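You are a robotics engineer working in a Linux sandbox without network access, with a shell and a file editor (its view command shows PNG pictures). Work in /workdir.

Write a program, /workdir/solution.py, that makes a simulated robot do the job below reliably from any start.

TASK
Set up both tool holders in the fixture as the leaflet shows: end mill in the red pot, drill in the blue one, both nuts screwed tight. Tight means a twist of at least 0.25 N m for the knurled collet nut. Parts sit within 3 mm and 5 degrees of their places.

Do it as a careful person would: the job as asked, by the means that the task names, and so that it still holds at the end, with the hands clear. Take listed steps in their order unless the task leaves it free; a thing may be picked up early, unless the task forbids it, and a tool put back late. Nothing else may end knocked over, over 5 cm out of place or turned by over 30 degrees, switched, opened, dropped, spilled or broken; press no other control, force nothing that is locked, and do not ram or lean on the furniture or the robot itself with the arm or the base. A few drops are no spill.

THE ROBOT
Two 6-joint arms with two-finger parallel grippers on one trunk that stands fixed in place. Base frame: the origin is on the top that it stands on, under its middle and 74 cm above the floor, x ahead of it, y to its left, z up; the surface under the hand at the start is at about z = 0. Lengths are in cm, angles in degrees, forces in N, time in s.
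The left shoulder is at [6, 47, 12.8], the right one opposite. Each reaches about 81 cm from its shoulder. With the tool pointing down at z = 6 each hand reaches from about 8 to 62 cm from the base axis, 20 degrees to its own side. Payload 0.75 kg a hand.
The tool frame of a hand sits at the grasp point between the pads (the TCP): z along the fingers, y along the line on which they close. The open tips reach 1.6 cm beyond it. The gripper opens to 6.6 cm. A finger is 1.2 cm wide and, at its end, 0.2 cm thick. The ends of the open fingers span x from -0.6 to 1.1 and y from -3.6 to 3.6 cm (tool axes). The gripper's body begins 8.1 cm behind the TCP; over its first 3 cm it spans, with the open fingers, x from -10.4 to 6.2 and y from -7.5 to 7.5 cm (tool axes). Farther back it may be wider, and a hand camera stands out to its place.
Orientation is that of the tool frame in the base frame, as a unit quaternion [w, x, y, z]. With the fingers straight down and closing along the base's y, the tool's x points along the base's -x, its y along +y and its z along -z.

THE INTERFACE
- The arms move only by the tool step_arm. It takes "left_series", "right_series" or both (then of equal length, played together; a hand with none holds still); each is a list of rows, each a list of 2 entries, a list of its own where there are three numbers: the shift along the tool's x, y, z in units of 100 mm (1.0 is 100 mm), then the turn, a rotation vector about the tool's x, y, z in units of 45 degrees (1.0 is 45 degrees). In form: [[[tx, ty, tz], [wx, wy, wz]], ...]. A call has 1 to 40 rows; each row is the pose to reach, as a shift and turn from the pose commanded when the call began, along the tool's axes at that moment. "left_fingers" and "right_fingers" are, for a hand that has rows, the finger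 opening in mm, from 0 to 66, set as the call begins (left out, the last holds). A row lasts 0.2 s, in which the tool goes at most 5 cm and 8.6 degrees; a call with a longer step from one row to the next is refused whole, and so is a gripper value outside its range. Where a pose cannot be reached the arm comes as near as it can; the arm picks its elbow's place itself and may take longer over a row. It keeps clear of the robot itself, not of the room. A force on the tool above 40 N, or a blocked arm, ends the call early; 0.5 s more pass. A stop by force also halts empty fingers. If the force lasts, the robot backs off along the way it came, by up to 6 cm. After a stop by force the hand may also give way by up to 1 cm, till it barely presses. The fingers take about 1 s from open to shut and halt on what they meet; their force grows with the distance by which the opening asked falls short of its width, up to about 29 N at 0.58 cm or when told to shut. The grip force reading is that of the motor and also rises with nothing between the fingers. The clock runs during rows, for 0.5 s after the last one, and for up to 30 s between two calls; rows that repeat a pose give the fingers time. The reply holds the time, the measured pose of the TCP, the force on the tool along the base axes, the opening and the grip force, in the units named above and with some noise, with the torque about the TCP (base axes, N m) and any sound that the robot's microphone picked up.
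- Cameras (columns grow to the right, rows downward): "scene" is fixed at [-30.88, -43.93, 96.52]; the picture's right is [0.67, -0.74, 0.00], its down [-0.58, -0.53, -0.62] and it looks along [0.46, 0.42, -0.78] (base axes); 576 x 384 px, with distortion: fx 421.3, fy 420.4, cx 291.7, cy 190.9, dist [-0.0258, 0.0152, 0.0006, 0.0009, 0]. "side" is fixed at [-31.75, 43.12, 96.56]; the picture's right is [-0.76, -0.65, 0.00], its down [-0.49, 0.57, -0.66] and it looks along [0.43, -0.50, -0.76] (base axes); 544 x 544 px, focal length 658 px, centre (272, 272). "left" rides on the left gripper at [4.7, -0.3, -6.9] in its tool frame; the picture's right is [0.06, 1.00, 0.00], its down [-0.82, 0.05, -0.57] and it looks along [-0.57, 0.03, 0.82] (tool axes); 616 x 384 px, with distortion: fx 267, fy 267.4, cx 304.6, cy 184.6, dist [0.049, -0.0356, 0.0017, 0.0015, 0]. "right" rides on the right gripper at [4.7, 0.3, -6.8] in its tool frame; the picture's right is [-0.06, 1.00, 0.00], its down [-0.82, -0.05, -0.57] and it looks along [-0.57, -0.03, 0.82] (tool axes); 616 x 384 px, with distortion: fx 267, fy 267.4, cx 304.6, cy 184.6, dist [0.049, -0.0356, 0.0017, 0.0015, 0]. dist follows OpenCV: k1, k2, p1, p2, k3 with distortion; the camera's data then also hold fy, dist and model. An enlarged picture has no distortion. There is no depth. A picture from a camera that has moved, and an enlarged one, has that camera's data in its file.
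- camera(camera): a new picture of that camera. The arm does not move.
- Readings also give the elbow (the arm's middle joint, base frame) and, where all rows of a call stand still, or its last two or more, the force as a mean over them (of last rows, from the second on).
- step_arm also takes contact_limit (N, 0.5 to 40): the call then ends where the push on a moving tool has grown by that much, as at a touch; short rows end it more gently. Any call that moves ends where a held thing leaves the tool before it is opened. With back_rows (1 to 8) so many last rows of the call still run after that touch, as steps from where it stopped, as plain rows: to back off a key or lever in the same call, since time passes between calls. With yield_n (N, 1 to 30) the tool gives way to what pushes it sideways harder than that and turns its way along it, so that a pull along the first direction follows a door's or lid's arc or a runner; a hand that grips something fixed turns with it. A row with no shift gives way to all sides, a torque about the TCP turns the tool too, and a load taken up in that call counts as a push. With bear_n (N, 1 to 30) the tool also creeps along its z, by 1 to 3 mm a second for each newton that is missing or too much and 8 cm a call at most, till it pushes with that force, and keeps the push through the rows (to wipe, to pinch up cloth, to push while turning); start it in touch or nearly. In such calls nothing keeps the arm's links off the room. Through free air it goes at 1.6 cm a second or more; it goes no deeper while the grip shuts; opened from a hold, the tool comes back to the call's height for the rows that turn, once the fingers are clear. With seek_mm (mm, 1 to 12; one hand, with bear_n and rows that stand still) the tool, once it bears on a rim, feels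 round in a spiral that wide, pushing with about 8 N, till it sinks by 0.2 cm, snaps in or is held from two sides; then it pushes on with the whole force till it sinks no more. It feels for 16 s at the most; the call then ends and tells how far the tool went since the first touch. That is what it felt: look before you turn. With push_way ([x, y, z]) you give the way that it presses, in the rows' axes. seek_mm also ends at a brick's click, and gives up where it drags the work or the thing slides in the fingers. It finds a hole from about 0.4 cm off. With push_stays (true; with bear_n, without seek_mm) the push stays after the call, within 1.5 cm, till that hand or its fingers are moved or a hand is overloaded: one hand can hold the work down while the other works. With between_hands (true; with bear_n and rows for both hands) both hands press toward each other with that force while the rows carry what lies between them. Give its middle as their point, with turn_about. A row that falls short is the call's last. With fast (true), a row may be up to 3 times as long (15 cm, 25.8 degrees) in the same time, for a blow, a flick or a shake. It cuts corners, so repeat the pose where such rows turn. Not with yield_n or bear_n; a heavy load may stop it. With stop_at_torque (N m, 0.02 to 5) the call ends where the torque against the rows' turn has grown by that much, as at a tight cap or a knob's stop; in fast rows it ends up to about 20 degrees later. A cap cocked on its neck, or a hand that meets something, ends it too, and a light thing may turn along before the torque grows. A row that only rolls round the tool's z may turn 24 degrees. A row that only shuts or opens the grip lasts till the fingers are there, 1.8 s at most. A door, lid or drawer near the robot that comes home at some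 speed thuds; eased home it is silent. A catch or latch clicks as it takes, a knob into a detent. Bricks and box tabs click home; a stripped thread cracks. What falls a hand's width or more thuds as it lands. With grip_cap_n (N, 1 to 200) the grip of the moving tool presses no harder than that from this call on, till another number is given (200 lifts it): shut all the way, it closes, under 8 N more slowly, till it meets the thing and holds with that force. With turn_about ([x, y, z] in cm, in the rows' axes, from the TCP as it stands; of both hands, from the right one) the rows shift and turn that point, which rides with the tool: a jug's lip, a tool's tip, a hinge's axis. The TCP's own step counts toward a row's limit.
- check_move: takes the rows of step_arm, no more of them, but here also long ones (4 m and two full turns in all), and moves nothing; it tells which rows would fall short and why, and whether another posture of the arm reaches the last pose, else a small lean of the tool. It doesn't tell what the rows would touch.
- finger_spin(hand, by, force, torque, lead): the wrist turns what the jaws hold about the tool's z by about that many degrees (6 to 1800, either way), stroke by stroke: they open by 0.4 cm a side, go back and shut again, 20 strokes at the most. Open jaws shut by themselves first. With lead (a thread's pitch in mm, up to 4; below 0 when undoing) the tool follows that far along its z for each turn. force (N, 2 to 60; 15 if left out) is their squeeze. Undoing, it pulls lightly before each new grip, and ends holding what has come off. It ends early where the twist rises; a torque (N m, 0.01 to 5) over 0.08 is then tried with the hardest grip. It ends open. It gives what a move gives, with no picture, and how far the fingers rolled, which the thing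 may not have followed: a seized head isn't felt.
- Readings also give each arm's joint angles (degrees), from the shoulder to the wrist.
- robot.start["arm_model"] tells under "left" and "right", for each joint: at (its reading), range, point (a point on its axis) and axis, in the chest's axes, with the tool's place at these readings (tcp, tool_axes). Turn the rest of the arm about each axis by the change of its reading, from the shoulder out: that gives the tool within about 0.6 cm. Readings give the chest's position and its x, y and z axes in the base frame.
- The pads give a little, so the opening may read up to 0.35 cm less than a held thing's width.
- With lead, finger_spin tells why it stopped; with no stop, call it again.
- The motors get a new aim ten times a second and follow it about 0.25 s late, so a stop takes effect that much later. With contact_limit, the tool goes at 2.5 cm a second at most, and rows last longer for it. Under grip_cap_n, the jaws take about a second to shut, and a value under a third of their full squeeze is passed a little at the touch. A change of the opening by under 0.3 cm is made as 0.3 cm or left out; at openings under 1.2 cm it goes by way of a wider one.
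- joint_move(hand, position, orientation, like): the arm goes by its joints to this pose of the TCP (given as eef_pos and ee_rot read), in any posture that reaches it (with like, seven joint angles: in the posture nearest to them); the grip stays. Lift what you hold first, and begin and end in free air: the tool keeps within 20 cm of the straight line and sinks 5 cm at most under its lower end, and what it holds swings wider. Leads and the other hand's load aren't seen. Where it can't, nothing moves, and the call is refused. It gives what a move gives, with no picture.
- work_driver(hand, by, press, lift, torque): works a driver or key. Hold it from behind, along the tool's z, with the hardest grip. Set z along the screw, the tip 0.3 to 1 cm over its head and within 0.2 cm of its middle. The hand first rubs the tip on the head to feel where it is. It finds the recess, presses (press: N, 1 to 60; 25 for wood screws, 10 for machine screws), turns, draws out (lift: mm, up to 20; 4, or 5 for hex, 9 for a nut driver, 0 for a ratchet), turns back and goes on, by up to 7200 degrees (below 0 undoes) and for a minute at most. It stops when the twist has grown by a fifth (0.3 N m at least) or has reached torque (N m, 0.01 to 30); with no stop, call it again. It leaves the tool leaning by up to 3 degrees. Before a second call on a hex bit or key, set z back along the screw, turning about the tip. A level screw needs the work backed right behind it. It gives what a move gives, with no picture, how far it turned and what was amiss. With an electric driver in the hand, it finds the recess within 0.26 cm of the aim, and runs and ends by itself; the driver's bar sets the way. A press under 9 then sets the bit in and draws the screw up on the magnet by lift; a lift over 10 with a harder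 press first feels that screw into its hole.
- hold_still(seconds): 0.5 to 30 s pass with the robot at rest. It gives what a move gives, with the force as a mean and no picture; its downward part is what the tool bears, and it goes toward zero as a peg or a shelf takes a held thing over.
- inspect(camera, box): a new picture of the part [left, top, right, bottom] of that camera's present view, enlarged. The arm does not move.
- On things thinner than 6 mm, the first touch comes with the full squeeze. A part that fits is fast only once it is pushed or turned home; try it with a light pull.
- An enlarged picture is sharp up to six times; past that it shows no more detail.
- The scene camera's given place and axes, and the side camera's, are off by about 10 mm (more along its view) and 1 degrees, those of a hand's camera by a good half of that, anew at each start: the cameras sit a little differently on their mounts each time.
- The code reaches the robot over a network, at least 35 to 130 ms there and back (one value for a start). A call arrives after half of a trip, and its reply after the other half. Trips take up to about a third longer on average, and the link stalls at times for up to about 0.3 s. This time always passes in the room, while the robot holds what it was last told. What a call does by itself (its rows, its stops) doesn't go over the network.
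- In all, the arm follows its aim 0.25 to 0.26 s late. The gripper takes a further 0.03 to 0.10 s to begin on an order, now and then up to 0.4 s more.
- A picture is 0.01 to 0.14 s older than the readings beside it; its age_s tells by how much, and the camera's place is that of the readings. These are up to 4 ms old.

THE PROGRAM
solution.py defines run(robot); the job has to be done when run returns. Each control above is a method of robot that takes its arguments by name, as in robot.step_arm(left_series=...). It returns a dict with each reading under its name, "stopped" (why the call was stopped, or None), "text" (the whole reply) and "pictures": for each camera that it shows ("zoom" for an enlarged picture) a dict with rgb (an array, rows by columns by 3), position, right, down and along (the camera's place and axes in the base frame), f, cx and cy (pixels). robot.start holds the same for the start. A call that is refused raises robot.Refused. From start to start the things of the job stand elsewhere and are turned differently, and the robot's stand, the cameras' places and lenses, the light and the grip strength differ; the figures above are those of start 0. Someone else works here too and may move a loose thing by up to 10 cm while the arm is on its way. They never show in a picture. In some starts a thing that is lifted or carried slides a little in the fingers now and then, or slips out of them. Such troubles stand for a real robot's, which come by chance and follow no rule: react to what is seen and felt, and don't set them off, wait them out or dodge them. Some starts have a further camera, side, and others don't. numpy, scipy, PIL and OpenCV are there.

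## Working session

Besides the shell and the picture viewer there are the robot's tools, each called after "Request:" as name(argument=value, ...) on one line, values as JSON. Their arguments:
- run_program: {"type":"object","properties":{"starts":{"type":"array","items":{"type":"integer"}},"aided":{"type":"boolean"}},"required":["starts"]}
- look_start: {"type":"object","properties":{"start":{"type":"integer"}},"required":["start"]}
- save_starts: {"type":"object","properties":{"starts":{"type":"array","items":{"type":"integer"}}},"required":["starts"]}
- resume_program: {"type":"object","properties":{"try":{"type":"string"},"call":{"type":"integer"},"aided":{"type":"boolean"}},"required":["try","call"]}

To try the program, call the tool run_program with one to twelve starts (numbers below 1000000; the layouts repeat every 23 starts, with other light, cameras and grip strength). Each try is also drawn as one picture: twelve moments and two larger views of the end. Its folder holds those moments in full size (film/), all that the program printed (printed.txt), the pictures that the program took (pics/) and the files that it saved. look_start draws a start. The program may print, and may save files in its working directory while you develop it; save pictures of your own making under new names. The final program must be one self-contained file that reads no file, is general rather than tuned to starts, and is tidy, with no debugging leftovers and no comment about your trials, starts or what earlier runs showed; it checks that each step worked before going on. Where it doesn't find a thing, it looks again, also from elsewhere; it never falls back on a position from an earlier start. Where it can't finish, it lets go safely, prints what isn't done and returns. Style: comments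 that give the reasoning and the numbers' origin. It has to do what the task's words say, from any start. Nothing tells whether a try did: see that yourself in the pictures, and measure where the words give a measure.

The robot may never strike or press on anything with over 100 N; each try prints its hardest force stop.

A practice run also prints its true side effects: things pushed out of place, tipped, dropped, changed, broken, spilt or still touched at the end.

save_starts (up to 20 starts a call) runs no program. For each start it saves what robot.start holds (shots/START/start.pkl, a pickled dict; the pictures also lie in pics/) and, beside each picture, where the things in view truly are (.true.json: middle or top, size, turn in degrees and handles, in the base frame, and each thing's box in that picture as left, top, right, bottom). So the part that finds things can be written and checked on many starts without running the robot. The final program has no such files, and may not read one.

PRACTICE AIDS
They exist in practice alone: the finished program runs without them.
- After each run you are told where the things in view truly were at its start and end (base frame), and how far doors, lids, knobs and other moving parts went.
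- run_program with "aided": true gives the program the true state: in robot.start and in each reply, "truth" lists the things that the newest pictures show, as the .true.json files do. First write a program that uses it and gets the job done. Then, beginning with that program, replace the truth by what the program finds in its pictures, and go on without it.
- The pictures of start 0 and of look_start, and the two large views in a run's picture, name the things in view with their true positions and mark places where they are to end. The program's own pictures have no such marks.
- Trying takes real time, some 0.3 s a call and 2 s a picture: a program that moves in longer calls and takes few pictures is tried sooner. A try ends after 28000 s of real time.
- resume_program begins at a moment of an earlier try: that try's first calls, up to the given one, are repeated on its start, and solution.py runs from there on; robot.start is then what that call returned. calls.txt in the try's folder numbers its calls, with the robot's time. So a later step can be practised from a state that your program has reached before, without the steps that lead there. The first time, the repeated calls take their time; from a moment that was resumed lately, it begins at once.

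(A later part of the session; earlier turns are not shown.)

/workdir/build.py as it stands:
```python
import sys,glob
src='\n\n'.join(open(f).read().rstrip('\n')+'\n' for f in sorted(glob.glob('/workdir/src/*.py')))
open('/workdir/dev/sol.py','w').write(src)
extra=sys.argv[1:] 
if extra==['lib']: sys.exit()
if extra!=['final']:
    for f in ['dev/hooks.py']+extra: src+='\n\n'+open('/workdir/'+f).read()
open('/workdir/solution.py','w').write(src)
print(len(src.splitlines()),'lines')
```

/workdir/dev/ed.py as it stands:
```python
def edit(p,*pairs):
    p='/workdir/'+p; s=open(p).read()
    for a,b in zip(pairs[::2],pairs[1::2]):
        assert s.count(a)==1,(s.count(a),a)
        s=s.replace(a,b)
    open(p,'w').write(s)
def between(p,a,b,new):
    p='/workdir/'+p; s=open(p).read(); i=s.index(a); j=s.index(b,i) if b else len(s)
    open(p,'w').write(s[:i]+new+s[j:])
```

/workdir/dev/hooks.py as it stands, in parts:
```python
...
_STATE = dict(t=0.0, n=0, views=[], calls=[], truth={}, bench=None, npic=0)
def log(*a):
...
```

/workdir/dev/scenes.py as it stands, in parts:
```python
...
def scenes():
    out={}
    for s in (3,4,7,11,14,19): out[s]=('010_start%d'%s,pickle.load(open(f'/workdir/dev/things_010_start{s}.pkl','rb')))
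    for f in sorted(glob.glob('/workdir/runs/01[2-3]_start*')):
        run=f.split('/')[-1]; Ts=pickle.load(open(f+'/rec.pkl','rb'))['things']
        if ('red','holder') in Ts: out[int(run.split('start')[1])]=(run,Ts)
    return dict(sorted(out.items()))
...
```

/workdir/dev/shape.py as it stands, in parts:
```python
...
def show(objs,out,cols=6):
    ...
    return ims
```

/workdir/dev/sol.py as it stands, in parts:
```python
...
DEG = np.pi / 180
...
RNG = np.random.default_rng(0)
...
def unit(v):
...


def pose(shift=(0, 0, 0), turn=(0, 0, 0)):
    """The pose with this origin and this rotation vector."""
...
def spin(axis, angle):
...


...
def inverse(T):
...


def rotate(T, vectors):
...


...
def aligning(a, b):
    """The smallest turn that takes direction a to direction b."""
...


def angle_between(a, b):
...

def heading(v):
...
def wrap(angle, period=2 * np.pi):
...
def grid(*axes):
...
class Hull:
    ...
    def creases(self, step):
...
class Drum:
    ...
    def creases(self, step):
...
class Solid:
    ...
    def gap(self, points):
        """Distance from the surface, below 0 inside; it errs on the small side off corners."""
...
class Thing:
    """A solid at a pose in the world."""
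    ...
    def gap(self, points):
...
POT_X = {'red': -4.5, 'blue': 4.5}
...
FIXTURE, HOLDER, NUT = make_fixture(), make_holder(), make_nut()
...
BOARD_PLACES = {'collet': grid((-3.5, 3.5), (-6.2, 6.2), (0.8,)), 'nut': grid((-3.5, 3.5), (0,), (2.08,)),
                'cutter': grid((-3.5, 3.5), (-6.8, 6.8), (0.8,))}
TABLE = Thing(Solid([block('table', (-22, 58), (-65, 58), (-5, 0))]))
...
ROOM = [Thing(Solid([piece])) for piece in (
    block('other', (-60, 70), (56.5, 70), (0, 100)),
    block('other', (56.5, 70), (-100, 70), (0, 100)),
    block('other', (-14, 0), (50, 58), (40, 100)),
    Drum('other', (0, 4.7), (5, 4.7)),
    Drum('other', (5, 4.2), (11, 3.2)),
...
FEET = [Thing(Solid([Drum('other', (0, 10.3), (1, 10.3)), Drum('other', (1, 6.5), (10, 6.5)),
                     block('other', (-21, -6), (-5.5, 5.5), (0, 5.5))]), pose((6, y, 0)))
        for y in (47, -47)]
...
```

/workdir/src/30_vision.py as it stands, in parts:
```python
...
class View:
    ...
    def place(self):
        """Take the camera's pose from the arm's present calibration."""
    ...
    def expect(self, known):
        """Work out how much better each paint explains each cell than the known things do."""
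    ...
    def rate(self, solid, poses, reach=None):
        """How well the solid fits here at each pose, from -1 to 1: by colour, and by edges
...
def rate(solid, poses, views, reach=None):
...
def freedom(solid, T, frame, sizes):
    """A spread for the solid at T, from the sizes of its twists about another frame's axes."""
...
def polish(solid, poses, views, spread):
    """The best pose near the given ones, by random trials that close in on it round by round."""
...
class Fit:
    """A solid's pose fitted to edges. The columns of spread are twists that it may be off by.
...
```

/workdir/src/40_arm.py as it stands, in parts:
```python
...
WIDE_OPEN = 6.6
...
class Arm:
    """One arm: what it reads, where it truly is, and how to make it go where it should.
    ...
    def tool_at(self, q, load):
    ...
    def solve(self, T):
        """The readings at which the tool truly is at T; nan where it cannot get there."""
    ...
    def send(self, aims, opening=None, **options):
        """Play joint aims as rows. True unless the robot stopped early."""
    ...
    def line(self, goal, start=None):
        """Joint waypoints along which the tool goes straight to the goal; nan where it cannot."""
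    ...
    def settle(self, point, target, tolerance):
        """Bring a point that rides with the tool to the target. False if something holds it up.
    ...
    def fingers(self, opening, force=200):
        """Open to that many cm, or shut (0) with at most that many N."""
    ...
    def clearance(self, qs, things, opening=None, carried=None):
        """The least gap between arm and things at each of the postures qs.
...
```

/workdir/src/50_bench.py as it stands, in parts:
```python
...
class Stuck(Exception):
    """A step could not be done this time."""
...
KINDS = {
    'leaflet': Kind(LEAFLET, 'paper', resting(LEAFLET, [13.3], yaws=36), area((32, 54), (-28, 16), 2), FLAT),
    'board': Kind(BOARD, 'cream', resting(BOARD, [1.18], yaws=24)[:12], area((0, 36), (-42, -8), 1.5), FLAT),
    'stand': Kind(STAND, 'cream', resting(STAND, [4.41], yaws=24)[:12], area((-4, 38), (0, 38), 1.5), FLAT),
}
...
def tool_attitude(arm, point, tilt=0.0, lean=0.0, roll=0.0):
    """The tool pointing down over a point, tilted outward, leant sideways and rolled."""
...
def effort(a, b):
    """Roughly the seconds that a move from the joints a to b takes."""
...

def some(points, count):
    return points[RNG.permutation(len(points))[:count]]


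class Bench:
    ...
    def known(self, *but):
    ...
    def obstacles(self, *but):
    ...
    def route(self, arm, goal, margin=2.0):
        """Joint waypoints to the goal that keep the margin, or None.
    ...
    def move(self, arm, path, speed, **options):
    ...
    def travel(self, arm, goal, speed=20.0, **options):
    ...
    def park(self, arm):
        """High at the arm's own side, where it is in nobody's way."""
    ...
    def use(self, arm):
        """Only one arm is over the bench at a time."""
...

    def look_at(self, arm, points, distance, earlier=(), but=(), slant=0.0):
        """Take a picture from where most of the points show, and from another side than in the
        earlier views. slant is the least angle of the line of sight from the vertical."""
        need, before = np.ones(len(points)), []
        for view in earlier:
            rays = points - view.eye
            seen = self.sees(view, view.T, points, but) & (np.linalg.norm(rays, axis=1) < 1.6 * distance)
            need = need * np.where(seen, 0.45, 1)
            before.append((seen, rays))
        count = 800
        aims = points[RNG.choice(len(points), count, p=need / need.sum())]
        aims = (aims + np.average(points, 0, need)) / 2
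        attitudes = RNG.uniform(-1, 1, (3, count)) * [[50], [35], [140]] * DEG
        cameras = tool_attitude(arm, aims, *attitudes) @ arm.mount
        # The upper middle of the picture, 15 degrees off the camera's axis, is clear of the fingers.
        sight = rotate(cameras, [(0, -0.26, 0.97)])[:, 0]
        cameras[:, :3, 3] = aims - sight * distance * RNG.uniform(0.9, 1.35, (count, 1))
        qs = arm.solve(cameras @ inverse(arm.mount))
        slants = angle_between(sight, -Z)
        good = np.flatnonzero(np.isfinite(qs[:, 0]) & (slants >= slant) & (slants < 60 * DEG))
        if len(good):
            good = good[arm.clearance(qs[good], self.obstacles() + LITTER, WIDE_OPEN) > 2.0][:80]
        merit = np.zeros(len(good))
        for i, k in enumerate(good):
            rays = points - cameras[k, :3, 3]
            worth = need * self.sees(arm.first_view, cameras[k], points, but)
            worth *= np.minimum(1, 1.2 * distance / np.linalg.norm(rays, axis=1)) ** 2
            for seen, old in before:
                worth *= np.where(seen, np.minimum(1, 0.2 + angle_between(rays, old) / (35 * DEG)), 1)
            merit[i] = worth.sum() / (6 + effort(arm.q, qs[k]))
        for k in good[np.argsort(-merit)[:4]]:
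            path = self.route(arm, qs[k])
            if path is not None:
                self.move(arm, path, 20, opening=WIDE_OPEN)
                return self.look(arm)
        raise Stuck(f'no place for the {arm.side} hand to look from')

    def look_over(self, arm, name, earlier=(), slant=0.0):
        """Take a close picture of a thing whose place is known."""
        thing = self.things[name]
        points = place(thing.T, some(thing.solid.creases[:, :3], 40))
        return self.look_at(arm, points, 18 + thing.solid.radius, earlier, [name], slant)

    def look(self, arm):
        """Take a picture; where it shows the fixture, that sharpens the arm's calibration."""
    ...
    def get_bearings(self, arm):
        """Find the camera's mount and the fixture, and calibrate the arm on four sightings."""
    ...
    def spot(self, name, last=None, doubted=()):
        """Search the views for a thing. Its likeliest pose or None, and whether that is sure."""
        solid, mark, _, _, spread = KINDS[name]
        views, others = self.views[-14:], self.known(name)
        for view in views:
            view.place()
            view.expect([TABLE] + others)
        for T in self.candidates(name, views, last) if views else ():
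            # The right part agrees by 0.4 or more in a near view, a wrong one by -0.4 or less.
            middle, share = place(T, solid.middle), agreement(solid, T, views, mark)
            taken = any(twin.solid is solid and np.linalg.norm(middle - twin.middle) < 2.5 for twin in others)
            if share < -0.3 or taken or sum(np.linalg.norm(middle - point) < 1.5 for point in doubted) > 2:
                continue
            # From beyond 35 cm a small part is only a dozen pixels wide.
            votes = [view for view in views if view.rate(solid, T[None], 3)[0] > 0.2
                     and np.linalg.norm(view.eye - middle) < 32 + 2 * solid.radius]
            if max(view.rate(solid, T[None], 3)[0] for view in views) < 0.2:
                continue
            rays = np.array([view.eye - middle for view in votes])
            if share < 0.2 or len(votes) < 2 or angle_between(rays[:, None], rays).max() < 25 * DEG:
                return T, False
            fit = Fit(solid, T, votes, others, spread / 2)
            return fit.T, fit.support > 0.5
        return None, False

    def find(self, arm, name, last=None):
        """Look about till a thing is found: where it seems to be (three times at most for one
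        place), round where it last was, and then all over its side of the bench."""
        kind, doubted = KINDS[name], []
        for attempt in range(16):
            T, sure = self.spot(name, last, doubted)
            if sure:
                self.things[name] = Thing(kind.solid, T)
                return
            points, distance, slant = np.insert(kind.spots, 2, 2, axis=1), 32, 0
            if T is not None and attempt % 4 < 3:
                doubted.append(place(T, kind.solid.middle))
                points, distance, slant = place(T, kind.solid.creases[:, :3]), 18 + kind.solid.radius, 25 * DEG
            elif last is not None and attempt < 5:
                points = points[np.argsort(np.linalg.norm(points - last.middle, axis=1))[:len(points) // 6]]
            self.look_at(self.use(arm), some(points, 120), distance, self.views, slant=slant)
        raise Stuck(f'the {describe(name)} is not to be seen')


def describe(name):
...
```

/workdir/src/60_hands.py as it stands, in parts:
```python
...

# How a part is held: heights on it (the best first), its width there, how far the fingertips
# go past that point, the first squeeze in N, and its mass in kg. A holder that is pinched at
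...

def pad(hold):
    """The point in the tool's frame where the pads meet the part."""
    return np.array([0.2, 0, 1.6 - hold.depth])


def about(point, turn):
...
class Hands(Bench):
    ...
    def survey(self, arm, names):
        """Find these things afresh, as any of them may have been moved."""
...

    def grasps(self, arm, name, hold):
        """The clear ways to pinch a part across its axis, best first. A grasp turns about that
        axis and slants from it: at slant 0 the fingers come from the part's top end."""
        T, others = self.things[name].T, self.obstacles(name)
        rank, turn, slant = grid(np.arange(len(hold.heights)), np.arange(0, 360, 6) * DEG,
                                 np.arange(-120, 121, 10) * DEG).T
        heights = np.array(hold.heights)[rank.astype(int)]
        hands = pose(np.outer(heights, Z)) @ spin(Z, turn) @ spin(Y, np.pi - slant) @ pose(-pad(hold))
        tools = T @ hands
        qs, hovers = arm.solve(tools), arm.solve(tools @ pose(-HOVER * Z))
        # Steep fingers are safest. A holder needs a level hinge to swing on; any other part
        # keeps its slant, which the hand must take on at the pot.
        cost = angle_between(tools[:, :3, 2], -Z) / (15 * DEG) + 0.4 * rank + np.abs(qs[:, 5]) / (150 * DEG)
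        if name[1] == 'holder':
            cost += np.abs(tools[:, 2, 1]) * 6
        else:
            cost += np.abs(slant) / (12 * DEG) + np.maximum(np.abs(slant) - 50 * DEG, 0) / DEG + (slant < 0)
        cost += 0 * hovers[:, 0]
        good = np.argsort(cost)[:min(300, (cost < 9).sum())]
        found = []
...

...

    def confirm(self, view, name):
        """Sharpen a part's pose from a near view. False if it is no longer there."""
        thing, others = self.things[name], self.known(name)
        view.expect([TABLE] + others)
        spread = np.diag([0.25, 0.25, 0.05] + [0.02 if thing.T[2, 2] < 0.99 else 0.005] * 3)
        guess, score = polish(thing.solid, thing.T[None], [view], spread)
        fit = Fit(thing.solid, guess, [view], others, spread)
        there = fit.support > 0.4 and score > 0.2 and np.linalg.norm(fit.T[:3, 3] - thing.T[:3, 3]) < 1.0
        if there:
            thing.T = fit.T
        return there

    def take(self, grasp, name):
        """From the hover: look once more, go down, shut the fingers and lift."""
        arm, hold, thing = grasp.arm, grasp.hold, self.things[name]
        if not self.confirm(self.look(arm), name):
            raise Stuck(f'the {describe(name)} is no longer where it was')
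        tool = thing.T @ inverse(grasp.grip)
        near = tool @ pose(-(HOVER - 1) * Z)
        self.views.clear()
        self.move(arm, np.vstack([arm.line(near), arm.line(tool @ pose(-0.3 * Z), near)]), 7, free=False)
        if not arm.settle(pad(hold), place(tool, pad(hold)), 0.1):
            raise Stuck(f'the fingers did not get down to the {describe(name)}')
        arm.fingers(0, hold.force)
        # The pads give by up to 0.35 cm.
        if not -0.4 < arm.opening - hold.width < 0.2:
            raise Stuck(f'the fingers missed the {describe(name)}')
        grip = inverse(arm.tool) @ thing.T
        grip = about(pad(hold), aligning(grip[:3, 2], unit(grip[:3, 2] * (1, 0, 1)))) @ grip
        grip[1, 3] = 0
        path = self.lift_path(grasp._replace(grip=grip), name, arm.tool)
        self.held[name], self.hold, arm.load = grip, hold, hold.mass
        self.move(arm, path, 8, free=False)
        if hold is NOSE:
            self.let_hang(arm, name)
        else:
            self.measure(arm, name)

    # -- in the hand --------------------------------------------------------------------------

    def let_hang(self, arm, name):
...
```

```bash
cd /workdir; python3 - <<'E'
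import sys; sys.path.insert(0,'/workdir/dev')
from ed import *
between('src/60_hands.py','# How a part is held','def pad(hold)','''# A way to hold a part: the height on it, its width there, how far the fingertips go past that
# point, and how much less it is liked than the best way.
Hold = namedtuple('Hold', 'height width depth cost')
BY_NOSE = [Hold(11.4 + up, 3.2, depth, abs(up) + 2 * (1.2 - depth))
           for up in (0, 0.6, -0.5) for depth in (1.2, 0.6)]
# This is only for moving a holder into the open. The flange, close by, keeps it from swinging.
BY_TAPER = [Hold(height, 2.97 - 0.3 * (6 - height), 0.8, 6 - height) for height in (6.0, 5.5, 5.0)]
HOLDS = {(colour, part): holds for colour, shank in (('red', 1.2), ('blue', 0.8)) for part, holds in (
    ('holder', BY_NOSE), ('collet', [Hold(2.75, 2.53, 0.75, 0), Hold(2.75, 2.53, 0.45, 1)]),
    ('cutter', [Hold(6.0, shank, 1.2, 0), Hold(6.0, shank, 0.2, 1)]), ('nut', [Hold(1.4, 4.12, 1.0, 0)]))}
MASSES = {'holder': 0.45, 'collet': 0.05, 'cutter': 0.05, 'nut': 0.1}  # kg, from steel's density
# Pinched at its nose with 13 N, a holder swings to within about 10 degrees of upright, yet it
# would only slide out below 5 N.
LOOSE_PINCH = 13
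HOVER = 7.0  # From this far off, the fingertips clear every part by 3 cm and the camera sees it.

Grasp = namedtuple('Grasp', 'arm hold grip opening')


''')
between('src/60_hands.py','    def grasps(self','    def confirm(self','''    def grasps(self, arm, name, holds):
        """The clear ways to pinch a part across its axis, best first. A grasp turns about that
        axis and slants from it: at slant 0 the fingers come from the part's top end."""
        part, others = self.things[name], self.obstacles(name)
        turn, slant = grid(np.arange(0, 360, 6) * DEG, np.arange(-120, 121, 10) * DEG).T
        options = []
        for hold in holds:
            hands = pose(hold.height * Z) @ spin(Z, turn) @ spin(Y, np.pi - slant) @ pose(-pad(hold))
            tools = part.T @ hands
            # Steep fingers are safest. A holder needs a level hinge to swing on; any other part
            # keeps its slant, which the hand must take on at the pot.
            cost = hold.cost + angle_between(tools[:, :3, 2], -Z) / (15 * DEG) + np.abs(arm.solve(tools)[:, 5]) / 2.5
            if name[1] == 'holder':
                cost += np.abs(tools[:, 2, 1]) * 6
            else:
                cost += np.abs(slant) / (12 * DEG) + np.maximum(np.abs(slant) - 50 * DEG, 0) / DEG + (slant < 0)
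            for spare, extra in ((2.0, 0), (1.2, 0.6), (0.7, 1.5)):
                good = np.flatnonzero(cost < 9)
                options += [(cost[k] + extra, min(hold.width + spare, WIDE_OPEN), hold, hands[k]) for k in good]
        options.sort(key=lambda option: option[0])
        for first in range(0, len(options), 500):
            batch, found = options[first:first + 500], []
            for opening, hold in {option[1:3] for option in batch}:
                costs, hands = map(np.array, zip(*[(o[0], o[3]) for o in batch if o[1:3] == (opening, hold)]))
                low, mid, high = (arm.solve(part.T @ hands @ pose(-back * Z)) for back in (0, 0.8, HOVER))
                room = arm.clearance(mid, others, opening)
                clear = (room > 0.2) & np.isfinite(high[:, 0])
                for qs, things, gape, least in ((low, others, opening, 0.12), (high, others, opening, 1.2),
                                                (low, [part], hold.width + 0.3, 0.02)):
                    if clear.any():
                        clear[clear] = arm.clearance(qs[clear], things, gape) > least
                costs += 4 * np.maximum(1 - room, 0)
                found += [(costs[k], Grasp(arm, hold, inverse(hands[k]), opening)) for k in np.flatnonzero(clear)]
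            yield from (grasp for _, grasp in sorted(found, key=lambda item: item[0])[:20])

    def lift_path(self, grasp, name, tool):
        """Joint waypoints that bring a part clear of what it rests on or in, or None.

        A lying holder is stood up on its stud, so that nothing is dragged along. Near the wall
        lamp the arm may have to cut that arc short, or tilt the hand as it rises."""
        arm, T, others = grasp.arm, self.things[name].T, self.obstacles(name)
        point, foot, swings = place(tool, pad(grasp.hold)), T[:3, 3], grasp.hold in BY_NOSE
        length, lean = np.linalg.norm(point - foot), angle_between(point - foot, Z) * swings
        angles = np.linspace(lean, 0, 2 + int(lean / (8 * DEG)))[1:]
        back = unit((foot - point) * (1, 1, 0)) * length
        # Only the stand's tubes are deep; everything else lets go of a part within 3 cm.
        in_tube = 'stand' in self.things and self.things['stand'].gap(place(T, [4 * Z]))[0] < -1
        rises = np.outer(np.linspace(0, 9 if in_tube or grasp.hold in BY_TAPER else 3, 5)[1:], Z)
        sideways = np.cross(Z, unit(point - arm.shoulder[:3, 3]))
        for tilt, share in product((0, 15, -15, 30, -30), (1, 0.5, 0)) if swings else [(0, 0)]:
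            shifts = (share * np.outer(np.sin(lean) - np.sin(angles), back)
                      + length * np.outer(np.cos(angles) - np.cos(lean), Z))
            shifts = np.vstack([shifts, shifts[-1] + rises])
            turns = spin(sideways, tilt * DEG * np.linspace(0, 1, len(shifts)) * (not in_tube))
            qs = arm.solve(pose(shifts) @ about(point, turns) @ tool)
            if np.isfinite(qs).all() and np.abs(np.diff(qs, axis=0)).max() < 25 * DEG:
                if (arm.clearance(qs, others, grasp.hold.width) > np.minimum(0.1 * shifts[:, 2], 1)).all():
                    return qs
        return None

    def choose(self, arms, name, holds):
        """The best grasp that can be followed through, or None."""
        for arm in arms:
            for grasp in self.grasps(arm, name, holds):
                if self.lift_path(grasp, name, self.things[name].T @ inverse(grasp.grip)) is not None:
                    return grasp
        return None

''')
between('src/60_hands.py','    def confirm(self',None,'''    def confirm(self, view, name):
        """Sharpen a part's pose from a near view. False if it is no longer there."""
        thing, others = self.things[name], self.known(name)
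        view.expect([TABLE] + others)
        upright = thing.T[2, 2] > 0.9999
        spread = np.diag([0.25, 0.25] + ([0.03, 0.002, 0.002, 0.2] if upright else [0.08, 0.03, 0.03, 0.04]))
        guess, score = polish(thing.solid, thing.T[None], [view], spread)
        fit = Fit(thing.solid, guess, [view], others, spread)
        there = fit.support > 0.4 and score > 0.2 and np.linalg.norm(fit.T[:3, 3] - thing.T[:3, 3]) < 1.0
        if there:
            thing.T = fit.T
        return there

    def take(self, grasp, name):
        """Go to just above a part, look once more, go down, shut the fingers and lift."""
        arm, hold, thing = self.use(grasp.arm), grasp.hold, self.things[name]
        self.travel(arm, arm.solve(thing.T @ inverse(grasp.grip) @ pose(-HOVER * Z)), opening=grasp.opening)
        view = self.look(arm)
        self.views.clear()
        if not self.confirm(view, name):
            raise Stuck(f'the {describe(name)} is no longer where it was')
        # A turned part's own turn about its axis is not known well, and does not matter.
        axes = (thing.T @ inverse(grasp.grip))[:3, :3]
        turn = heading(rotate(inverse(thing.T), np.cross(axes, arm.tool[:3, :3], axis=0).sum(1)))
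        tool = thing.T @ inverse(grasp.grip)
        near = tool @ pose(-(HOVER - 1) * Z)
        self.move(arm, np.vstack([arm.line(near), arm.line(tool @ pose(-0.3 * Z), near)]), 7, free=False)
        if not arm.settle(pad(hold), place(tool, pad(hold)), 0.1):
            raise Stuck(f'the fingers did not get down to the {describe(name)}')
        arm.fingers(0, LOOSE_PINCH if hold in BY_NOSE else 200)
        # The pads give by up to 0.35 cm.
        if not -0.4 < arm.opening - hold.width < 0.25:
            raise Stuck(f'the fingers missed the {describe(name)}')
        grip = inverse(arm.tool) @ thing.T
        grip = about(pad(hold), aligning(grip[:3, 2], unit(grip[:3, 2] * (1, 0, 1)))) @ grip
        grip[1, 3] = 0
        path = self.lift_path(grasp, name, arm.tool)
        self.held[name], self.hold, arm.load = grip, hold, MASSES[name[1]]
        self.move(arm, path, 8, free=False)
        if hold in BY_NOSE:
            self.let_hang(arm, name)
        else:
            self.measure(arm, name, 14 * DEG if hold in BY_TAPER else 2 * DEG)

    # -- in the hand --------------------------------------------------------------------------

    def let_hang(self, arm, name):
        """Ease the pinch till the holder has swung down, and then grip it hard again."""
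        arm.fingers(0, LOOSE_PINCH)
        arm.send(np.tile(arm.aim, (4, 1)))
        arm.fingers(0, 200)
        grip, up = self.held[name], rotate(inverse(arm.tool), Z)
        self.held[name] = about(pad(self.hold), aligning(grip[:3, 2], unit(up * (1, 0, 1)))) @ grip
        self.measure(arm, name, 14 * DEG)

    def measure(self, arm, name, swing=2 * DEG):
        """See how the part sits in the fingers. It can slide and swing between the pads only."""
        if arm.opening < 0.6 * self.hold.width:
            self.let_go(arm)
            raise Stuck(f'the {describe(name)} slipped out of the fingers')
        view = self.look(arm)
        thing, others = self.things[name], self.known(name)
        view.expect([TABLE] + others)
        hinge = view.tool @ pose(pad(self.hold))
        sizes = np.array([0.1, 0.02, 0.15, 0.3 * DEG, swing, 0.3 * DEG])
        guess, _ = polish(thing.solid, thing.T[None], [view], freedom(thing.solid, thing.T, hinge, sizes))
        fit = Fit(thing.solid, guess, [view], others, freedom(thing.solid, guess, hinge, sizes))
        thing.T, self.held[name] = fit.T, inverse(view.tool) @ fit.T
        return view

    def let_go(self, arm):
        self.held.clear()
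        self.views.clear()
        arm.fingers(min(self.hold.width + 1.4, WIDE_OPEN))
        arm.load = 0.0

    def posture(self, arm, name, grip, foot, drop):
        """Joints that hold a part upright with its foot at this point, and from which it can go
        straight down by drop; None if there are none."""
        tools = pose(foot) @ spin(Z, np.arange(0, 360, 5) * DEG) @ inverse(grip)
        # The first is a centimetre too high, to have some reach in hand for corrections.
        beyond, high, low = (arm.solve(pose(z * Z) @ tools) for z in (1.0, 0, -drop))
        good = np.flatnonzero(np.isfinite(beyond + low).all(1) & (np.abs(high - low).max(1) < 50 * DEG))
        if not len(good):
            return None
        others = [thing for key, thing in self.things.items() if key[0] != name[0] and key != 'fixture']
        gaps = arm.clearance(low[good], others + FEET + ROOM, self.hold.width + 1.4)
        cost = np.abs(high[good, 5]) + np.abs(high[good, 3]) - high[good, 2] - np.minimum(gaps, 3)
        best = np.argmin(cost + 99 * (gaps < 0.7))
        return high[good[best]] if gaps[best] >= 0.7 else None

    def line_up(self, arm, name, foot, tolerance):
        """By sight, bring the held part upright with its foot at this point."""
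        for _ in range(4):
            self.measure(arm, name)
            T = self.things[name].T
            if np.linalg.norm(T[:3, 3] - foot) < 0.6 and angle_between(T[:3, 2], Z) < 1.5 * DEG:
                break
            path = arm.line(pose(foot) @ aligning(T[:3, 2], Z) @ pose(-T[:3, 3]) @ arm.tool)
            if np.isfinite(path).all():
                self.move(arm, path, 5)
        if not arm.settle(self.held[name][:3, 3], foot, tolerance):
            raise Stuck(f'the {describe(name)} cannot be lined up')

    def lower(self, arm, by, speed=5):
        """Go straight down (up, for less than 0). Returns how far short of that the hand stops."""
        goal = pose(-by * Z) @ arm.tool
        self.move(arm, arm.line(goal), speed, free=False)
        return arm.tool[2, 3] - goal[2, 3]

    def withdraw(self, arm, by=HOVER):
        """Back off along the fingers, as far as the arm reaches that way."""
        path = arm.line(arm.tool @ pose(-by * Z))
        self.move(arm, path[np.isfinite(path[:, 0])], 10, free=False)

    def put_down(self, arm, name):
        """Set the held part on a free piece of table, upright or lying as it is nearer to being."""
        solid, grip = KINDS[name].solid, self.held[name]
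        T = arm.tool @ grip
        upright = T[2, 2] > 0.7
        level = aligning(T[:3, 2], Z if upright else unit(T[:3, 2] * (1, 1, 0))) @ pose(-T[:3, 3]) @ T
        level = pose((solid.middle[2] if upright else solid.high[1]) * Z) @ level @ pose(-solid.middle)
        # From 30 to 45 cm off its shoulder, an arm can come at a part from any side.
        bearings, reaches, yaws = RNG.uniform((-130, 30, -180), (-20, 45, 180), (600, 3)).T
        spots = arm.shoulder[:3, 3] * (1, 1, 0) + rotate(spin(Z, arm.sign * bearings * DEG), [X])[:, 0] * reaches[:, None]
        poses = pose(spots) @ spin(Z, yaws * DEG) @ level
        others = self.obstacles()
        axis = place(poses, np.outer(np.linspace(solid.low[2], solid.high[2], 5), Z)).reshape(-1, 3)
        room = np.min([thing.gap(axis).reshape(-1, 5).min(1) for thing in others], 0) - solid.high[1]
        low, high = (arm.solve(pose(z * Z) @ poses @ inverse(grip)) for z in (0, HOVER))
        cost = effort(arm.q, high + 0 * low) + np.abs(high[:, 5]) - 1.5 * np.minimum(room, 6)
        for k in np.argsort(cost)[:min(40, np.isfinite(cost).sum())]:
            if room[k] > 2 and (arm.clearance(np.array([low[k], high[k]]), others, WIDE_OPEN) > (0.1, 2)).all():
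                self.travel(arm, high[k], 15)
                self.measure(arm, name, 8 * DEG)
                T = self.things[name].T
                self.lower(arm, place(T, solid.creases[:, :3])[:, 2].min() - 0.1)
                self.things[name].T = arm.tool @ self.held[name]
                self.let_go(arm)
                self.withdraw(arm)
                return
        raise Stuck(f'there is no room to put the {describe(name)} down')
''')
edit('src/60_hands.py','''        # A turned part's own turn about its axis is not known well, and does not matter.
        axes = (thing.T @ inverse(grasp.grip))[:3, :3]
        turn = heading(rotate(inverse(thing.T), np.cross(axes, arm.tool[:3, :3], axis=0).sum(1)))
        tool = thing.T @ inverse(grasp.grip)
''','''        # The hand follows the part's axis, but not its turn about that axis, which does not matter.
        tool = pose(thing.T[:3, 3]) @ aligning(before[:3, 2], thing.T[:3, 2]) @ pose(-before[:3, 3]) @ tool
''','''        self.travel(arm, arm.solve(thing.T @ inverse(grasp.grip) @ pose(-HOVER * Z)), opening=grasp.opening)
''','''        before, tool = thing.T, thing.T @ inverse(grasp.grip)
        self.travel(arm, arm.solve(tool @ pose(-HOVER * Z)), opening=grasp.opening)
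''')
edit('src/50_bench.py','''            return fit.T, fit.support > 0.5
''','''            return at_rest(name, fit.T), fit.support > 0.5
''','''def some(points, count):''','''def at_rest(name, T):
    """A small part that is nearly upright is exactly so, on the table, in the board or on it."""
    if name[1] not in BOARD_PLACES or T[2, 2] < np.cos(12 * DEG):
        return T
    middle, floors = place(T, KINDS[name].solid.middle), np.array([0, 0.8, 2.08])
    floor = floors[np.abs(floors - T[2, 3]).argmin()]
    return pose((middle[0], middle[1], floor)) if abs(floor - T[2, 3]) < 0.5 else T


def some(points, count):''',
'''            self.look_at(self.use(arm), some(points, 120), distance, self.views, slant=slant)
''','''            self.look_at(self.use(arm), some(points, 120), distance, self.views, slant=slant)
''')
between('src/50_bench.py','    def look_at(self','        need, before','''    def look_at(self, arm, points, distance, earlier=(), but=(), slant=0.0):
        """Take a picture of the points, as near and as slanted as asked if there is room for that."""
        for scale, least in ((1, slant), (1.25, slant / 2), (1.6, 0)):
            for q in self.viewpoints(arm, points, distance * scale, earlier, but, least):
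                path = self.route(arm, q)
                if path is not None:
                    self.move(arm, path, 20, opening=WIDE_OPEN)
                    return self.look(arm)
        raise Stuck(f'no place for the {arm.side} hand to look from')

    def viewpoints(self, arm, points, distance, earlier, but, slant):
        """The best few postures in which the camera shows the points, and from another side than
        in the earlier views. slant is the least angle of the line of sight from the vertical."""
''')
between('src/50_bench.py','        for k in good[np.argsort(-merit)[:4]]:','    def look_over(','''        return qs[good[np.argsort(-merit)[:min(3, (merit > 0).sum())]]]

''')
E
cat > src/70_job.py <<'E'
# ---------------------------------------------------------------------------------------------
# The job.
# ---------------------------------------------------------------------------------------------

# Heights of the parts' lower ends over the table when they are in place.
SEATS = {'holder': 2.0, 'collet': 12.7, 'cutter': 12.0, 'nut': 13.8}
KEY_TOP = 10.0


class Job(Hands):

    def seat(self, name, z=None):
        """The pose of a part in its place, or with its lower end at the height z."""
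        return self.things['fixture'].T @ pose((POT_X[name[0]], 0, SEATS[name[1]] if z is None else z))

    def inspect(self, arm, name, heights):
        """Look at a part in its pot from two sides, and fit its height and its turn."""
        solid, others = KINDS[name].solid, self.known(name)
        self.things[name] = Thing(solid, self.seat(name, heights[0]))
        views = []
        for _ in range(2):
            views.append(self.look_over(arm, name, views, 25 * DEG))
            views[-1].expect([TABLE] + others)
        yaws = np.arange(0, 180, 5 if solid is HOLDER else 180) * DEG
        poses = np.array([self.seat(name, z) @ spin(Z, yaws) for z in np.arange(*heights, 0.1)]).reshape(-1, 4, 4)
        scores = rate(solid, poses, views, 4)
        spread = np.diag([0.05, 0.05, 0.1, 0.01, 0.01, 0.06])
        guess, _ = polish(solid, poses[np.argsort(-scores)[:6]], views, spread)
        fit = Fit(solid, guess, views, others, spread * 2)
        self.things[name].T = fit.T
        return fit

    def load_holder(self, name):
        """Put a holder into its pot. It will mostly come to rest on the keys."""
        grasp = self.choose([self.left], name, BY_NOSE)
        if grasp is None:
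            grasp = self.choose([self.left], name, BY_TAPER)
            if grasp is None:
                raise Stuck(f'the fingers cannot get at the {describe(name)}')
            self.take(grasp, name)
            self.put_down(grasp.arm, name)
            self.survey(grasp.arm, [name])
            grasp = self.choose([self.left], name, BY_NOSE)
        arm = grasp.arm
        self.take(grasp, name)
        foot, rest = self.seat(name, KEY_TOP + 1.2)[:3, 3], KEY_TOP - 7.23 + 0.15
        # The far pot is beyond the reach of an upright hand, so the holder is let hang from a
        # hand that is tilted outward.
        for tilt in (20, 32, 44, None):
            q = self.posture(arm, name, self.held[name], foot, foot[2] - rest)
            if q is not None or tilt is None:
                break
            point = foot + (self.hold.height + 1) * Z
            q = arm.solve(pose(point) @ tool_attitude(arm, point, tilt * DEG) @ pose(-pad(self.hold)))
            if np.isfinite(q).all():
                self.travel(arm, q, 15)
                self.let_hang(arm, name)
        if q is None:
            raise Stuck(f'the {describe(name)} cannot be held over its pot')
        self.travel(arm, q, 15)
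        self.line_up(arm, name, foot, 0.15)
        if self.lower(arm, 4) > 0.7:
            raise Stuck(f'the {describe(name)} missed its pot')
        self.lower(arm, (arm.tool @ self.held[name])[2, 3] - rest)
        self.let_go(arm)
        self.things[name].T = self.seat(name, rest)
        self.withdraw(arm, 5)

    def turn_holder(self, name, angle):
        """Turn a holder that rests on the keys, bearing down lightly till its slots drop over them."""
        arm, hold = self.use(self.right), BY_NOSE[0]
        self.hold, T = hold, self.things[name].T
        grip = inverse(pose(hold.height * Z) @ spin(Y, np.pi) @ pose(-(1.6 - hold.depth) * Z))
        rolls = np.arange(0, 360, 10) * DEG
        starts = self.seat(name, T[2, 3]) @ spin(Z, rolls) @ inverse(grip)
        sweep = np.linspace(0, angle + np.sign(angle) * 10 * DEG, 8)
        best, best_cost = None, np.inf
        for start in starts:
            qs = arm.solve(np.concatenate([[start @ pose(-4.5 * Z)], start @ spin(Z, -sweep)]))
            if np.isfinite(qs).all() and np.abs(np.diff(qs, axis=0)).max() < 40 * DEG:
                cost = np.abs(qs[:, 5]).max() - min(arm.clearance(qs, self.obstacles(name), 4.6).min(), 3)
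                best, best_cost = (start, cost) if cost < best_cost else (best, best_cost)
        self.travel(arm, arm.solve(best @ pose(-4.5 * Z)), opening=4.6)
        self.look(arm)
        self.move(arm, arm.line(best @ pose(-0.3 * Z)), 6, free=False)
        arm.settle(np.zeros(3), best[:3, 3], 0.06)
        arm.fingers(0, 15)
        before = arm.tool
        near = angle - np.sign(angle) * 10 * DEG
        if abs(angle) > 12 * DEG:
            self.move(arm, arm.line(before @ spin(Z, -near)), 8, free=False)
        down = before @ pose(0.9 * Z)
        self.move(arm, arm.line(down @ spin(Z, -near)), 4, free=False)
        self.move(arm, arm.line(down @ spin(Z, -sweep[-1]), down @ spin(Z, -near)), 0.1, free=False)
        self.let_go(arm)
        self.withdraw(arm, 5)
E
cat > dev/hooks2.py <<'E'
def _P(T): return f'{T[:3,3]} tilt {angle_between(T[:3,2],Z)/DEG:.1f}'
def _trace(cls, name, show):
    f = getattr(cls, name)
    def g(s, *a, **k):
        r = f(s, *a, **k)
        try: log(name, show(s, r, *a, **k))
        except Exception as e: log(name, 'show failed', repr(e))
        return r
    setattr(cls, name, g)
def _grip(g): return f'foot {g[:3,3]} slant {np.arctan2(-g[0,2],-g[2,2])/DEG:.1f} side {np.arcsin(g[1,2])/DEG:.1f}'
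_trace(Hands, 'choose', lambda s, g, arms, n, holds: f'{n} ' + ('None' if g is None else f'{tuple(g.hold)[:3]} open {g.opening:.1f} {_grip(g.grip)}'))
_trace(Hands, 'confirm', lambda s, r, v, n: f"{r} {_P(s.things[n].T)} {_STATE['fit']}")
_trace(Hands, 'measure', lambda s, r, a, n, *x: f"{_grip(s.held[n])} | {_P(s.things[n].T)} {_STATE['fit']} w {a.opening}")
_trace(Hands, 'lower', lambda s, r, a, by, *x: f"{by:.2f} short {r:.2f} tcp {a.tool[:3,3]} F {a.reply[a.side+'_ft_force']}")
_trace(Arm, 'settle', lambda a, r, p, t, tol: f"{r} miss {t-place(a.tool,p)}")
_trace(Arm, 'fingers', lambda a, r, *x: f"{x} -> {a.opening} {a.squeeze} z {a.tool[2,3]:.2f}")
_trace(Job, 'inspect', lambda s, r, a, n, *x: f"{n} {_P(inverse(s.seat(n,0))@r.T)} yaw {wrap(heading((inverse(s.seat(n))@r.T)[:3,0]),np.pi)/DEG:.1f} {r.support:.2f} {r.count}")
_follow = Arm.follow
def _arm_follow(s, path, speed=20.0, free=True, **k):
    r = _follow(s, path, speed, free, **k); e = s.tool[:3, 3] - s.tool_at(np.asarray(path)[-1], s.load)[:3, 3]
    log('  go', s.side[0], 'v', speed, 'tcp', s.tool[:3, 3], 'err', e, 'dq', (s.q - np.asarray(path)[-1]) / DEG, 'F', np.array(s.reply[s.side + '_ft_force']).round(), 'M', s.reply[s.side + '_moment'][2])
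    return r
Arm.follow = _arm_follow
E
sed -i "s#\['dev/hooks.py'\]#['dev/hooks.py','dev/hooks2.py']#" build.py
cat > dev/x_hold.py <<'E'
@wrap_run
def run(robot):
    b=Job(robot)
    b.get_bearings(b.use(b.right)); b.get_bearings(b.use(b.left))
    b.survey(b.left,('leaflet','stand',('red','holder'),('blue','holder')))
    cols=sorted(POT_X,key=lambda c:-np.linalg.norm(b.seat((c,'holder'))[:3,3]-b.left.shoulder[:3,3]))
    first,second=[(c,'holder') for c in cols]
    if b.choose([b.left],first,BY_NOSE) is None: b.things[first],b.things[second]=b.things[second],b.things[first]
    for n in (first,second): b.load_holder(n)
    b.use(b.right); b.survey(b.right,['board'])
    for n in (first,second):
        for k in range(3):
            fit=b.inspect(b.right,n,(1.6,3.2))
            if fit.T[2,3]<2.35: break
            b.turn_holder(n,-wrap(heading((inverse(b.seat(n))@fit.T)[:3,0]),np.pi))
    b.park(b.right)
E
python3 build.py dev/x_hold.py; cat > dev/t11.py <<'E'
from scenes import *
for s,(run,Ts) in scenes().items():
    h=hands(run,Ts)
    for n in [k for k in h.things if k[1]=='holder']:
        T=h.things[n].T; t0=time.time()
        g=h.choose([h.left],n,BY_NOSE) or h.choose([h.left],n,BY_TAPER); x='NONE'
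        if g:
            tool=T@inverse(g.grip); x=f"{tuple(g.hold)[:3]} o{g.opening-g.hold.width:.1f} t{angle_between(tool[:3,2],-Z)/DEG:.0f} g{h.left.clearance(h.left.solve(tool@pose(-.8*Z))[None],h.obstacles(n),g.opening)[0]:.1f}"
        print(s,n[0],x,round(time.time()-t0,1),end=' | ')
    print()
E
python3 dev/t11.py
```

```text
1874 lines
1 red (11.4, 3.2, 1.2) o2.0 t1 g1.3 0.7 | 1 blue (10.9, 3.2, 1.2) o2.0 t21 g1.8 0.5 | 
2 red (11.4, 3.2, 1.2) o1.2 t3 g0.8 0.6 | 2 blue (11.4, 3.2, 1.2) o2.0 t10 g1.0 0.6 | 
3 red (11.4, 3.2, 1.2) o2.0 t1 g2.1 0.7 | 3 blue (11.4, 3.2, 1.2) o0.7 t11 g0.9 0.5 | 
4 red (11.4, 3.2, 1.2) o2.0 t0 g1.6 0.7 | 4 blue (11.4, 3.2, 1.2) o2.0 t30 g1.6 0.5 | 
5 red (11.4, 3.2, 1.2) o2.0 t5 g1.2 0.7 | 5 blue (11.4, 3.2, 1.2) o2.0 t20 g1.2 0.5 | 
6 red (6.0, 2.97, 0.8) o2.0 t15 g1.6 4.3 | 6 blue (11.4, 3.2, 1.2) o2.0 t16 g1.1 0.6 | 
7 red (11.4, 3.2, 1.2) o2.0 t1 g1.6 0.8 | 7 blue (11.4, 3.2, 1.2) o2.0 t0 g1.2 0.8 | 
8 red (11.4, 3.2, 0.6) o2.0 t17 g1.0 0.4 | 
9 red (11.4, 3.2, 1.2) o2.0 t10 g1.2 0.7 | 9 blue (11.4, 3.2, 1.2) o2.0 t19 g1.4 0.6 | 
10 red (11.4, 3.2, 0.6) o2.0 t7 g0.9 0.6 | 10 blue (5.0, 2.6700000000000004, 0.8) o2.0 t6 g1.0 4.3 | 
11 red (5.0, 2.6700000000000004, 0.8) o2.0 t6 g0.7 3.7 | 11 blue (11.4, 3.2, 1.2) o2.0 t0 g2.2 0.8 | 
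12 red (11.4, 3.2, 1.2) o2.0 t1 g1.5 0.6 | 12 blue (11.4, 3.2, 1.2) o2.0 t10 g1.1 0.7 | 
13 red (11.4, 3.2, 1.2) o1.2 t6 g0.8 0.5 | 
14 red (6.0, 2.97, 0.8) o0.7 t31 g0.4 5.3 | 14 blue (11.4, 3.2, 1.2) o2.0 t9 g2.1 0.8 | 
16 red (6.0, 2.97, 0.8) o1.2 t12 g0.9 4.5 | 16 blue (11.4, 3.2, 1.2) o2.0 t24 g1.6 0.4 | 
19 red (12.0, 3.2, 0.6) o0.7 t18 g0.3 2.5 | 19 blue (11.4, 3.2, 1.2) o2.0 t32 g0.9 1.5 | 
```

Request:
run_program(starts=[1,6,7], aided=true)

```text
start 1: the program ran to its end; ended at 85 s after 32 calls; force stops 0; side effects: holder is still touched; picture: runs/013_start1/film.png
truly, at the start (base frame, cm): tightening fixture middle [13.0, -4.0, 5.0], turned -90.0 degrees; tool holder middle [-0.9, 27.4, 2.1], turned 58.0 degrees; red collet middle [25.0, -30.9, 1.7], turned -116.0 degrees; end mill middle [24.1, -19.3, 4.9], turned -89.0 degrees; tool holder middle [31.0, 20.7, 2.1], turned -66.0 degrees; blue collet middle [8.4, -31.3, 1.7], turned 103.0 degrees; twist drill middle [24.3, -26.3, 4.9], turned -89.0 degrees; knurled collet nut middle [17.7, -19.5, 3.3], turned -89.0 degrees; knurled collet nut middle [17.9, -26.5, 3.3], turned -89.0 degrees; collet board middle [17.4, -23.0, 1.2], turned -89.0 degrees; taper stand middle [16.8, 14.2, 4.3], turned -94.0 degrees
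truly, at the end (base frame, cm): tightening fixture middle [13.0, -4.0, 5.0], turned -90.0 degrees; tool holder middle [-0.9, 27.3, 2.1], turned 12.0 degrees; red collet middle [25.0, -30.9, 1.7], turned -116.0 degrees; end mill middle [24.1, -19.3, 4.9], turned -89.0 degrees; tool holder middle [31.0, 20.7, 2.1], turned -66.0 degrees; blue collet middle [8.4, -31.3, 1.7], turned 103.0 degrees; twist drill middle [24.3, -26.3, 4.9], turned -89.0 degrees; knurled collet nut middle [17.7, -19.5, 3.3], turned -89.0 degrees; knurled collet nut middle [17.9, -26.5, 3.3], turned -89.0 degrees; taper stand middle [16.8, 14.2, 4.3], turned -94.0 degrees; collet board middle [17.4, -23.0, 1.2], turned -89.0 degrees
 name)
    ~~~~~~~~~^^^^^^^^^^^^^
  File "solution.py", line 1558, in take
    raise Stuck(f'the fingers missed the {describe(name)}')
<run_path>.Stuck: the fingers missed the holder for the blue pot

start 6: the program ran to its end; ended at 90 s after 38 calls; force stops 0; side effects: none; picture: runs/013_start6/film.png
truly, at the start (base frame, cm): tightening fixture middle [15.5, -6.8, 5.0], turned -90.0 degrees; tool holder middle [10.1, 13.9, 3.1], turned -69.0 degrees; red collet middle [12.8, -22.6, 2.5], turned -86.0 degrees; end mill middle [25.7, -21.7, 4.9], turned -86.0 degrees; tool holder middle [29.2, 13.2, 2.3], turned 1.0 degrees; blue collet middle [13.2, -29.5, 2.5], turned -86.0 degrees; twist drill middle [26.2, -28.7, 4.9], turned -86.0 degrees; knurled collet nut middle [19.4, -22.1, 3.3], turned -86.0 degrees; knurled collet nut middle [19.8, -29.1, 3.3], turned -86.0 degrees; collet board middle [19.2, -25.6, 1.2], turned -86.0 degrees; tool set leaflet middle [42.7, -8.5, 13.3], turned -88.0 degrees
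truly, at the end (base frame, cm): tightening fixture middle [15.5, -6.8, 5.0], turned -90.0 degrees; tool holder middle [10.1, 13.9, 3.1], turned -69.0 degrees; red collet middle [12.8, -22.6, 2.5], turned -86.0 degrees; end mill middle [25.7, -21.7, 4.9], turned -86.0 degrees; tool holder middle [15.7, -11.2, 9.3], turned -9.0 degrees; blue collet middle [13.2, -29.5, 2.5], turned -86.0 degrees; twist drill middle [26.2, -28.7, 4.9], turned -86.0 degrees; knurled collet nut middle [19.4, -22.1, 3.3], turned -86.0 degrees; knurled collet nut middle [19.8, -29.1, 3.3], turned -86.0 degrees; collet board middle [19.2, -25.6, 1.2], turned -86.0 degrees; tool set leaflet middle [42.7, -8.5, 13.3], turned -88.0 degrees; taper stand middle [11.9, 19.0, 4.3], turned -93.0 degrees
 f(s, *a, **k)
  File "solution.py", line 1585, in measure
    raise Stuck(f'the {describe(name)} slipped out of the fingers')
<run_path>.Stuck: the holder for the blue pot slipped out of the fingers

start 7: the program ran to its end; ended at 75 s after 26 calls; force stops 0; side effects: none; picture: runs/013_start7/film.png
truly, at the start (base frame, cm): tightening fixture middle [13.0, -4.0, 5.0], turned -90.0 degrees; tool holder middle [-3.6, 24.7, 2.1], turned -121.0 degrees; red collet middle [9.3, -20.3, 2.5], turned -89.0 degrees; end mill middle [22.3, -20.0, 4.9], turned -89.0 degrees; tool holder middle [25.3, 12.3, 6.5], turned -65.0 degrees; blue collet middle [12.2, -33.0, 1.7], turned -157.0 degrees; twist drill middle [22.5, -27.0, 4.9], turned -89.0 degrees; knurled collet nut middle [15.9, -20.1, 3.3], turned -89.0 degrees; knurled collet nut middle [16.1, -27.1, 3.3], turned -89.0 degrees; collet board middle [15.6, -23.6, 1.2], turned -89.0 degrees
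truly, at the end (base frame, cm): tightening fixture middle [13.0, -4.0, 5.0], turned -90.0 degrees; tool holder middle [5.8, 27.5, 2.1], turned -126.0 degrees; red collet middle [9.3, -20.3, 2.5], turned -89.0 degrees; end mill middle [22.3, -20.0, 4.9], turned -89.0 degrees; tool holder middle [25.3, 12.3, 6.5], turned -65.0 degrees; blue collet middle [12.2, -33.0, 1.7], turned -157.0 degrees; twist drill middle [22.5, -27.0, 4.9], turned -89.0 degrees; knurled collet nut middle [15.9, -20.1, 3.3], turned -89.0 degrees; knurled collet nut middle [16.1, -27.1, 3.3], turned -89.0 degrees; taper stand middle [16.3, 14.3, 4.3], turned -95.0 degrees; collet board middle [15.6, -23.6, 1.2], turned -89.0 degrees
~~~~~~^^^^^^^^^^^^^
  File "solution.py", line 1548, in take
    raise Stuck(f'the {describe(name)} is no longer where it was')
<run_path>.Stuck: the holder for the blue pot is no longer where it was
```

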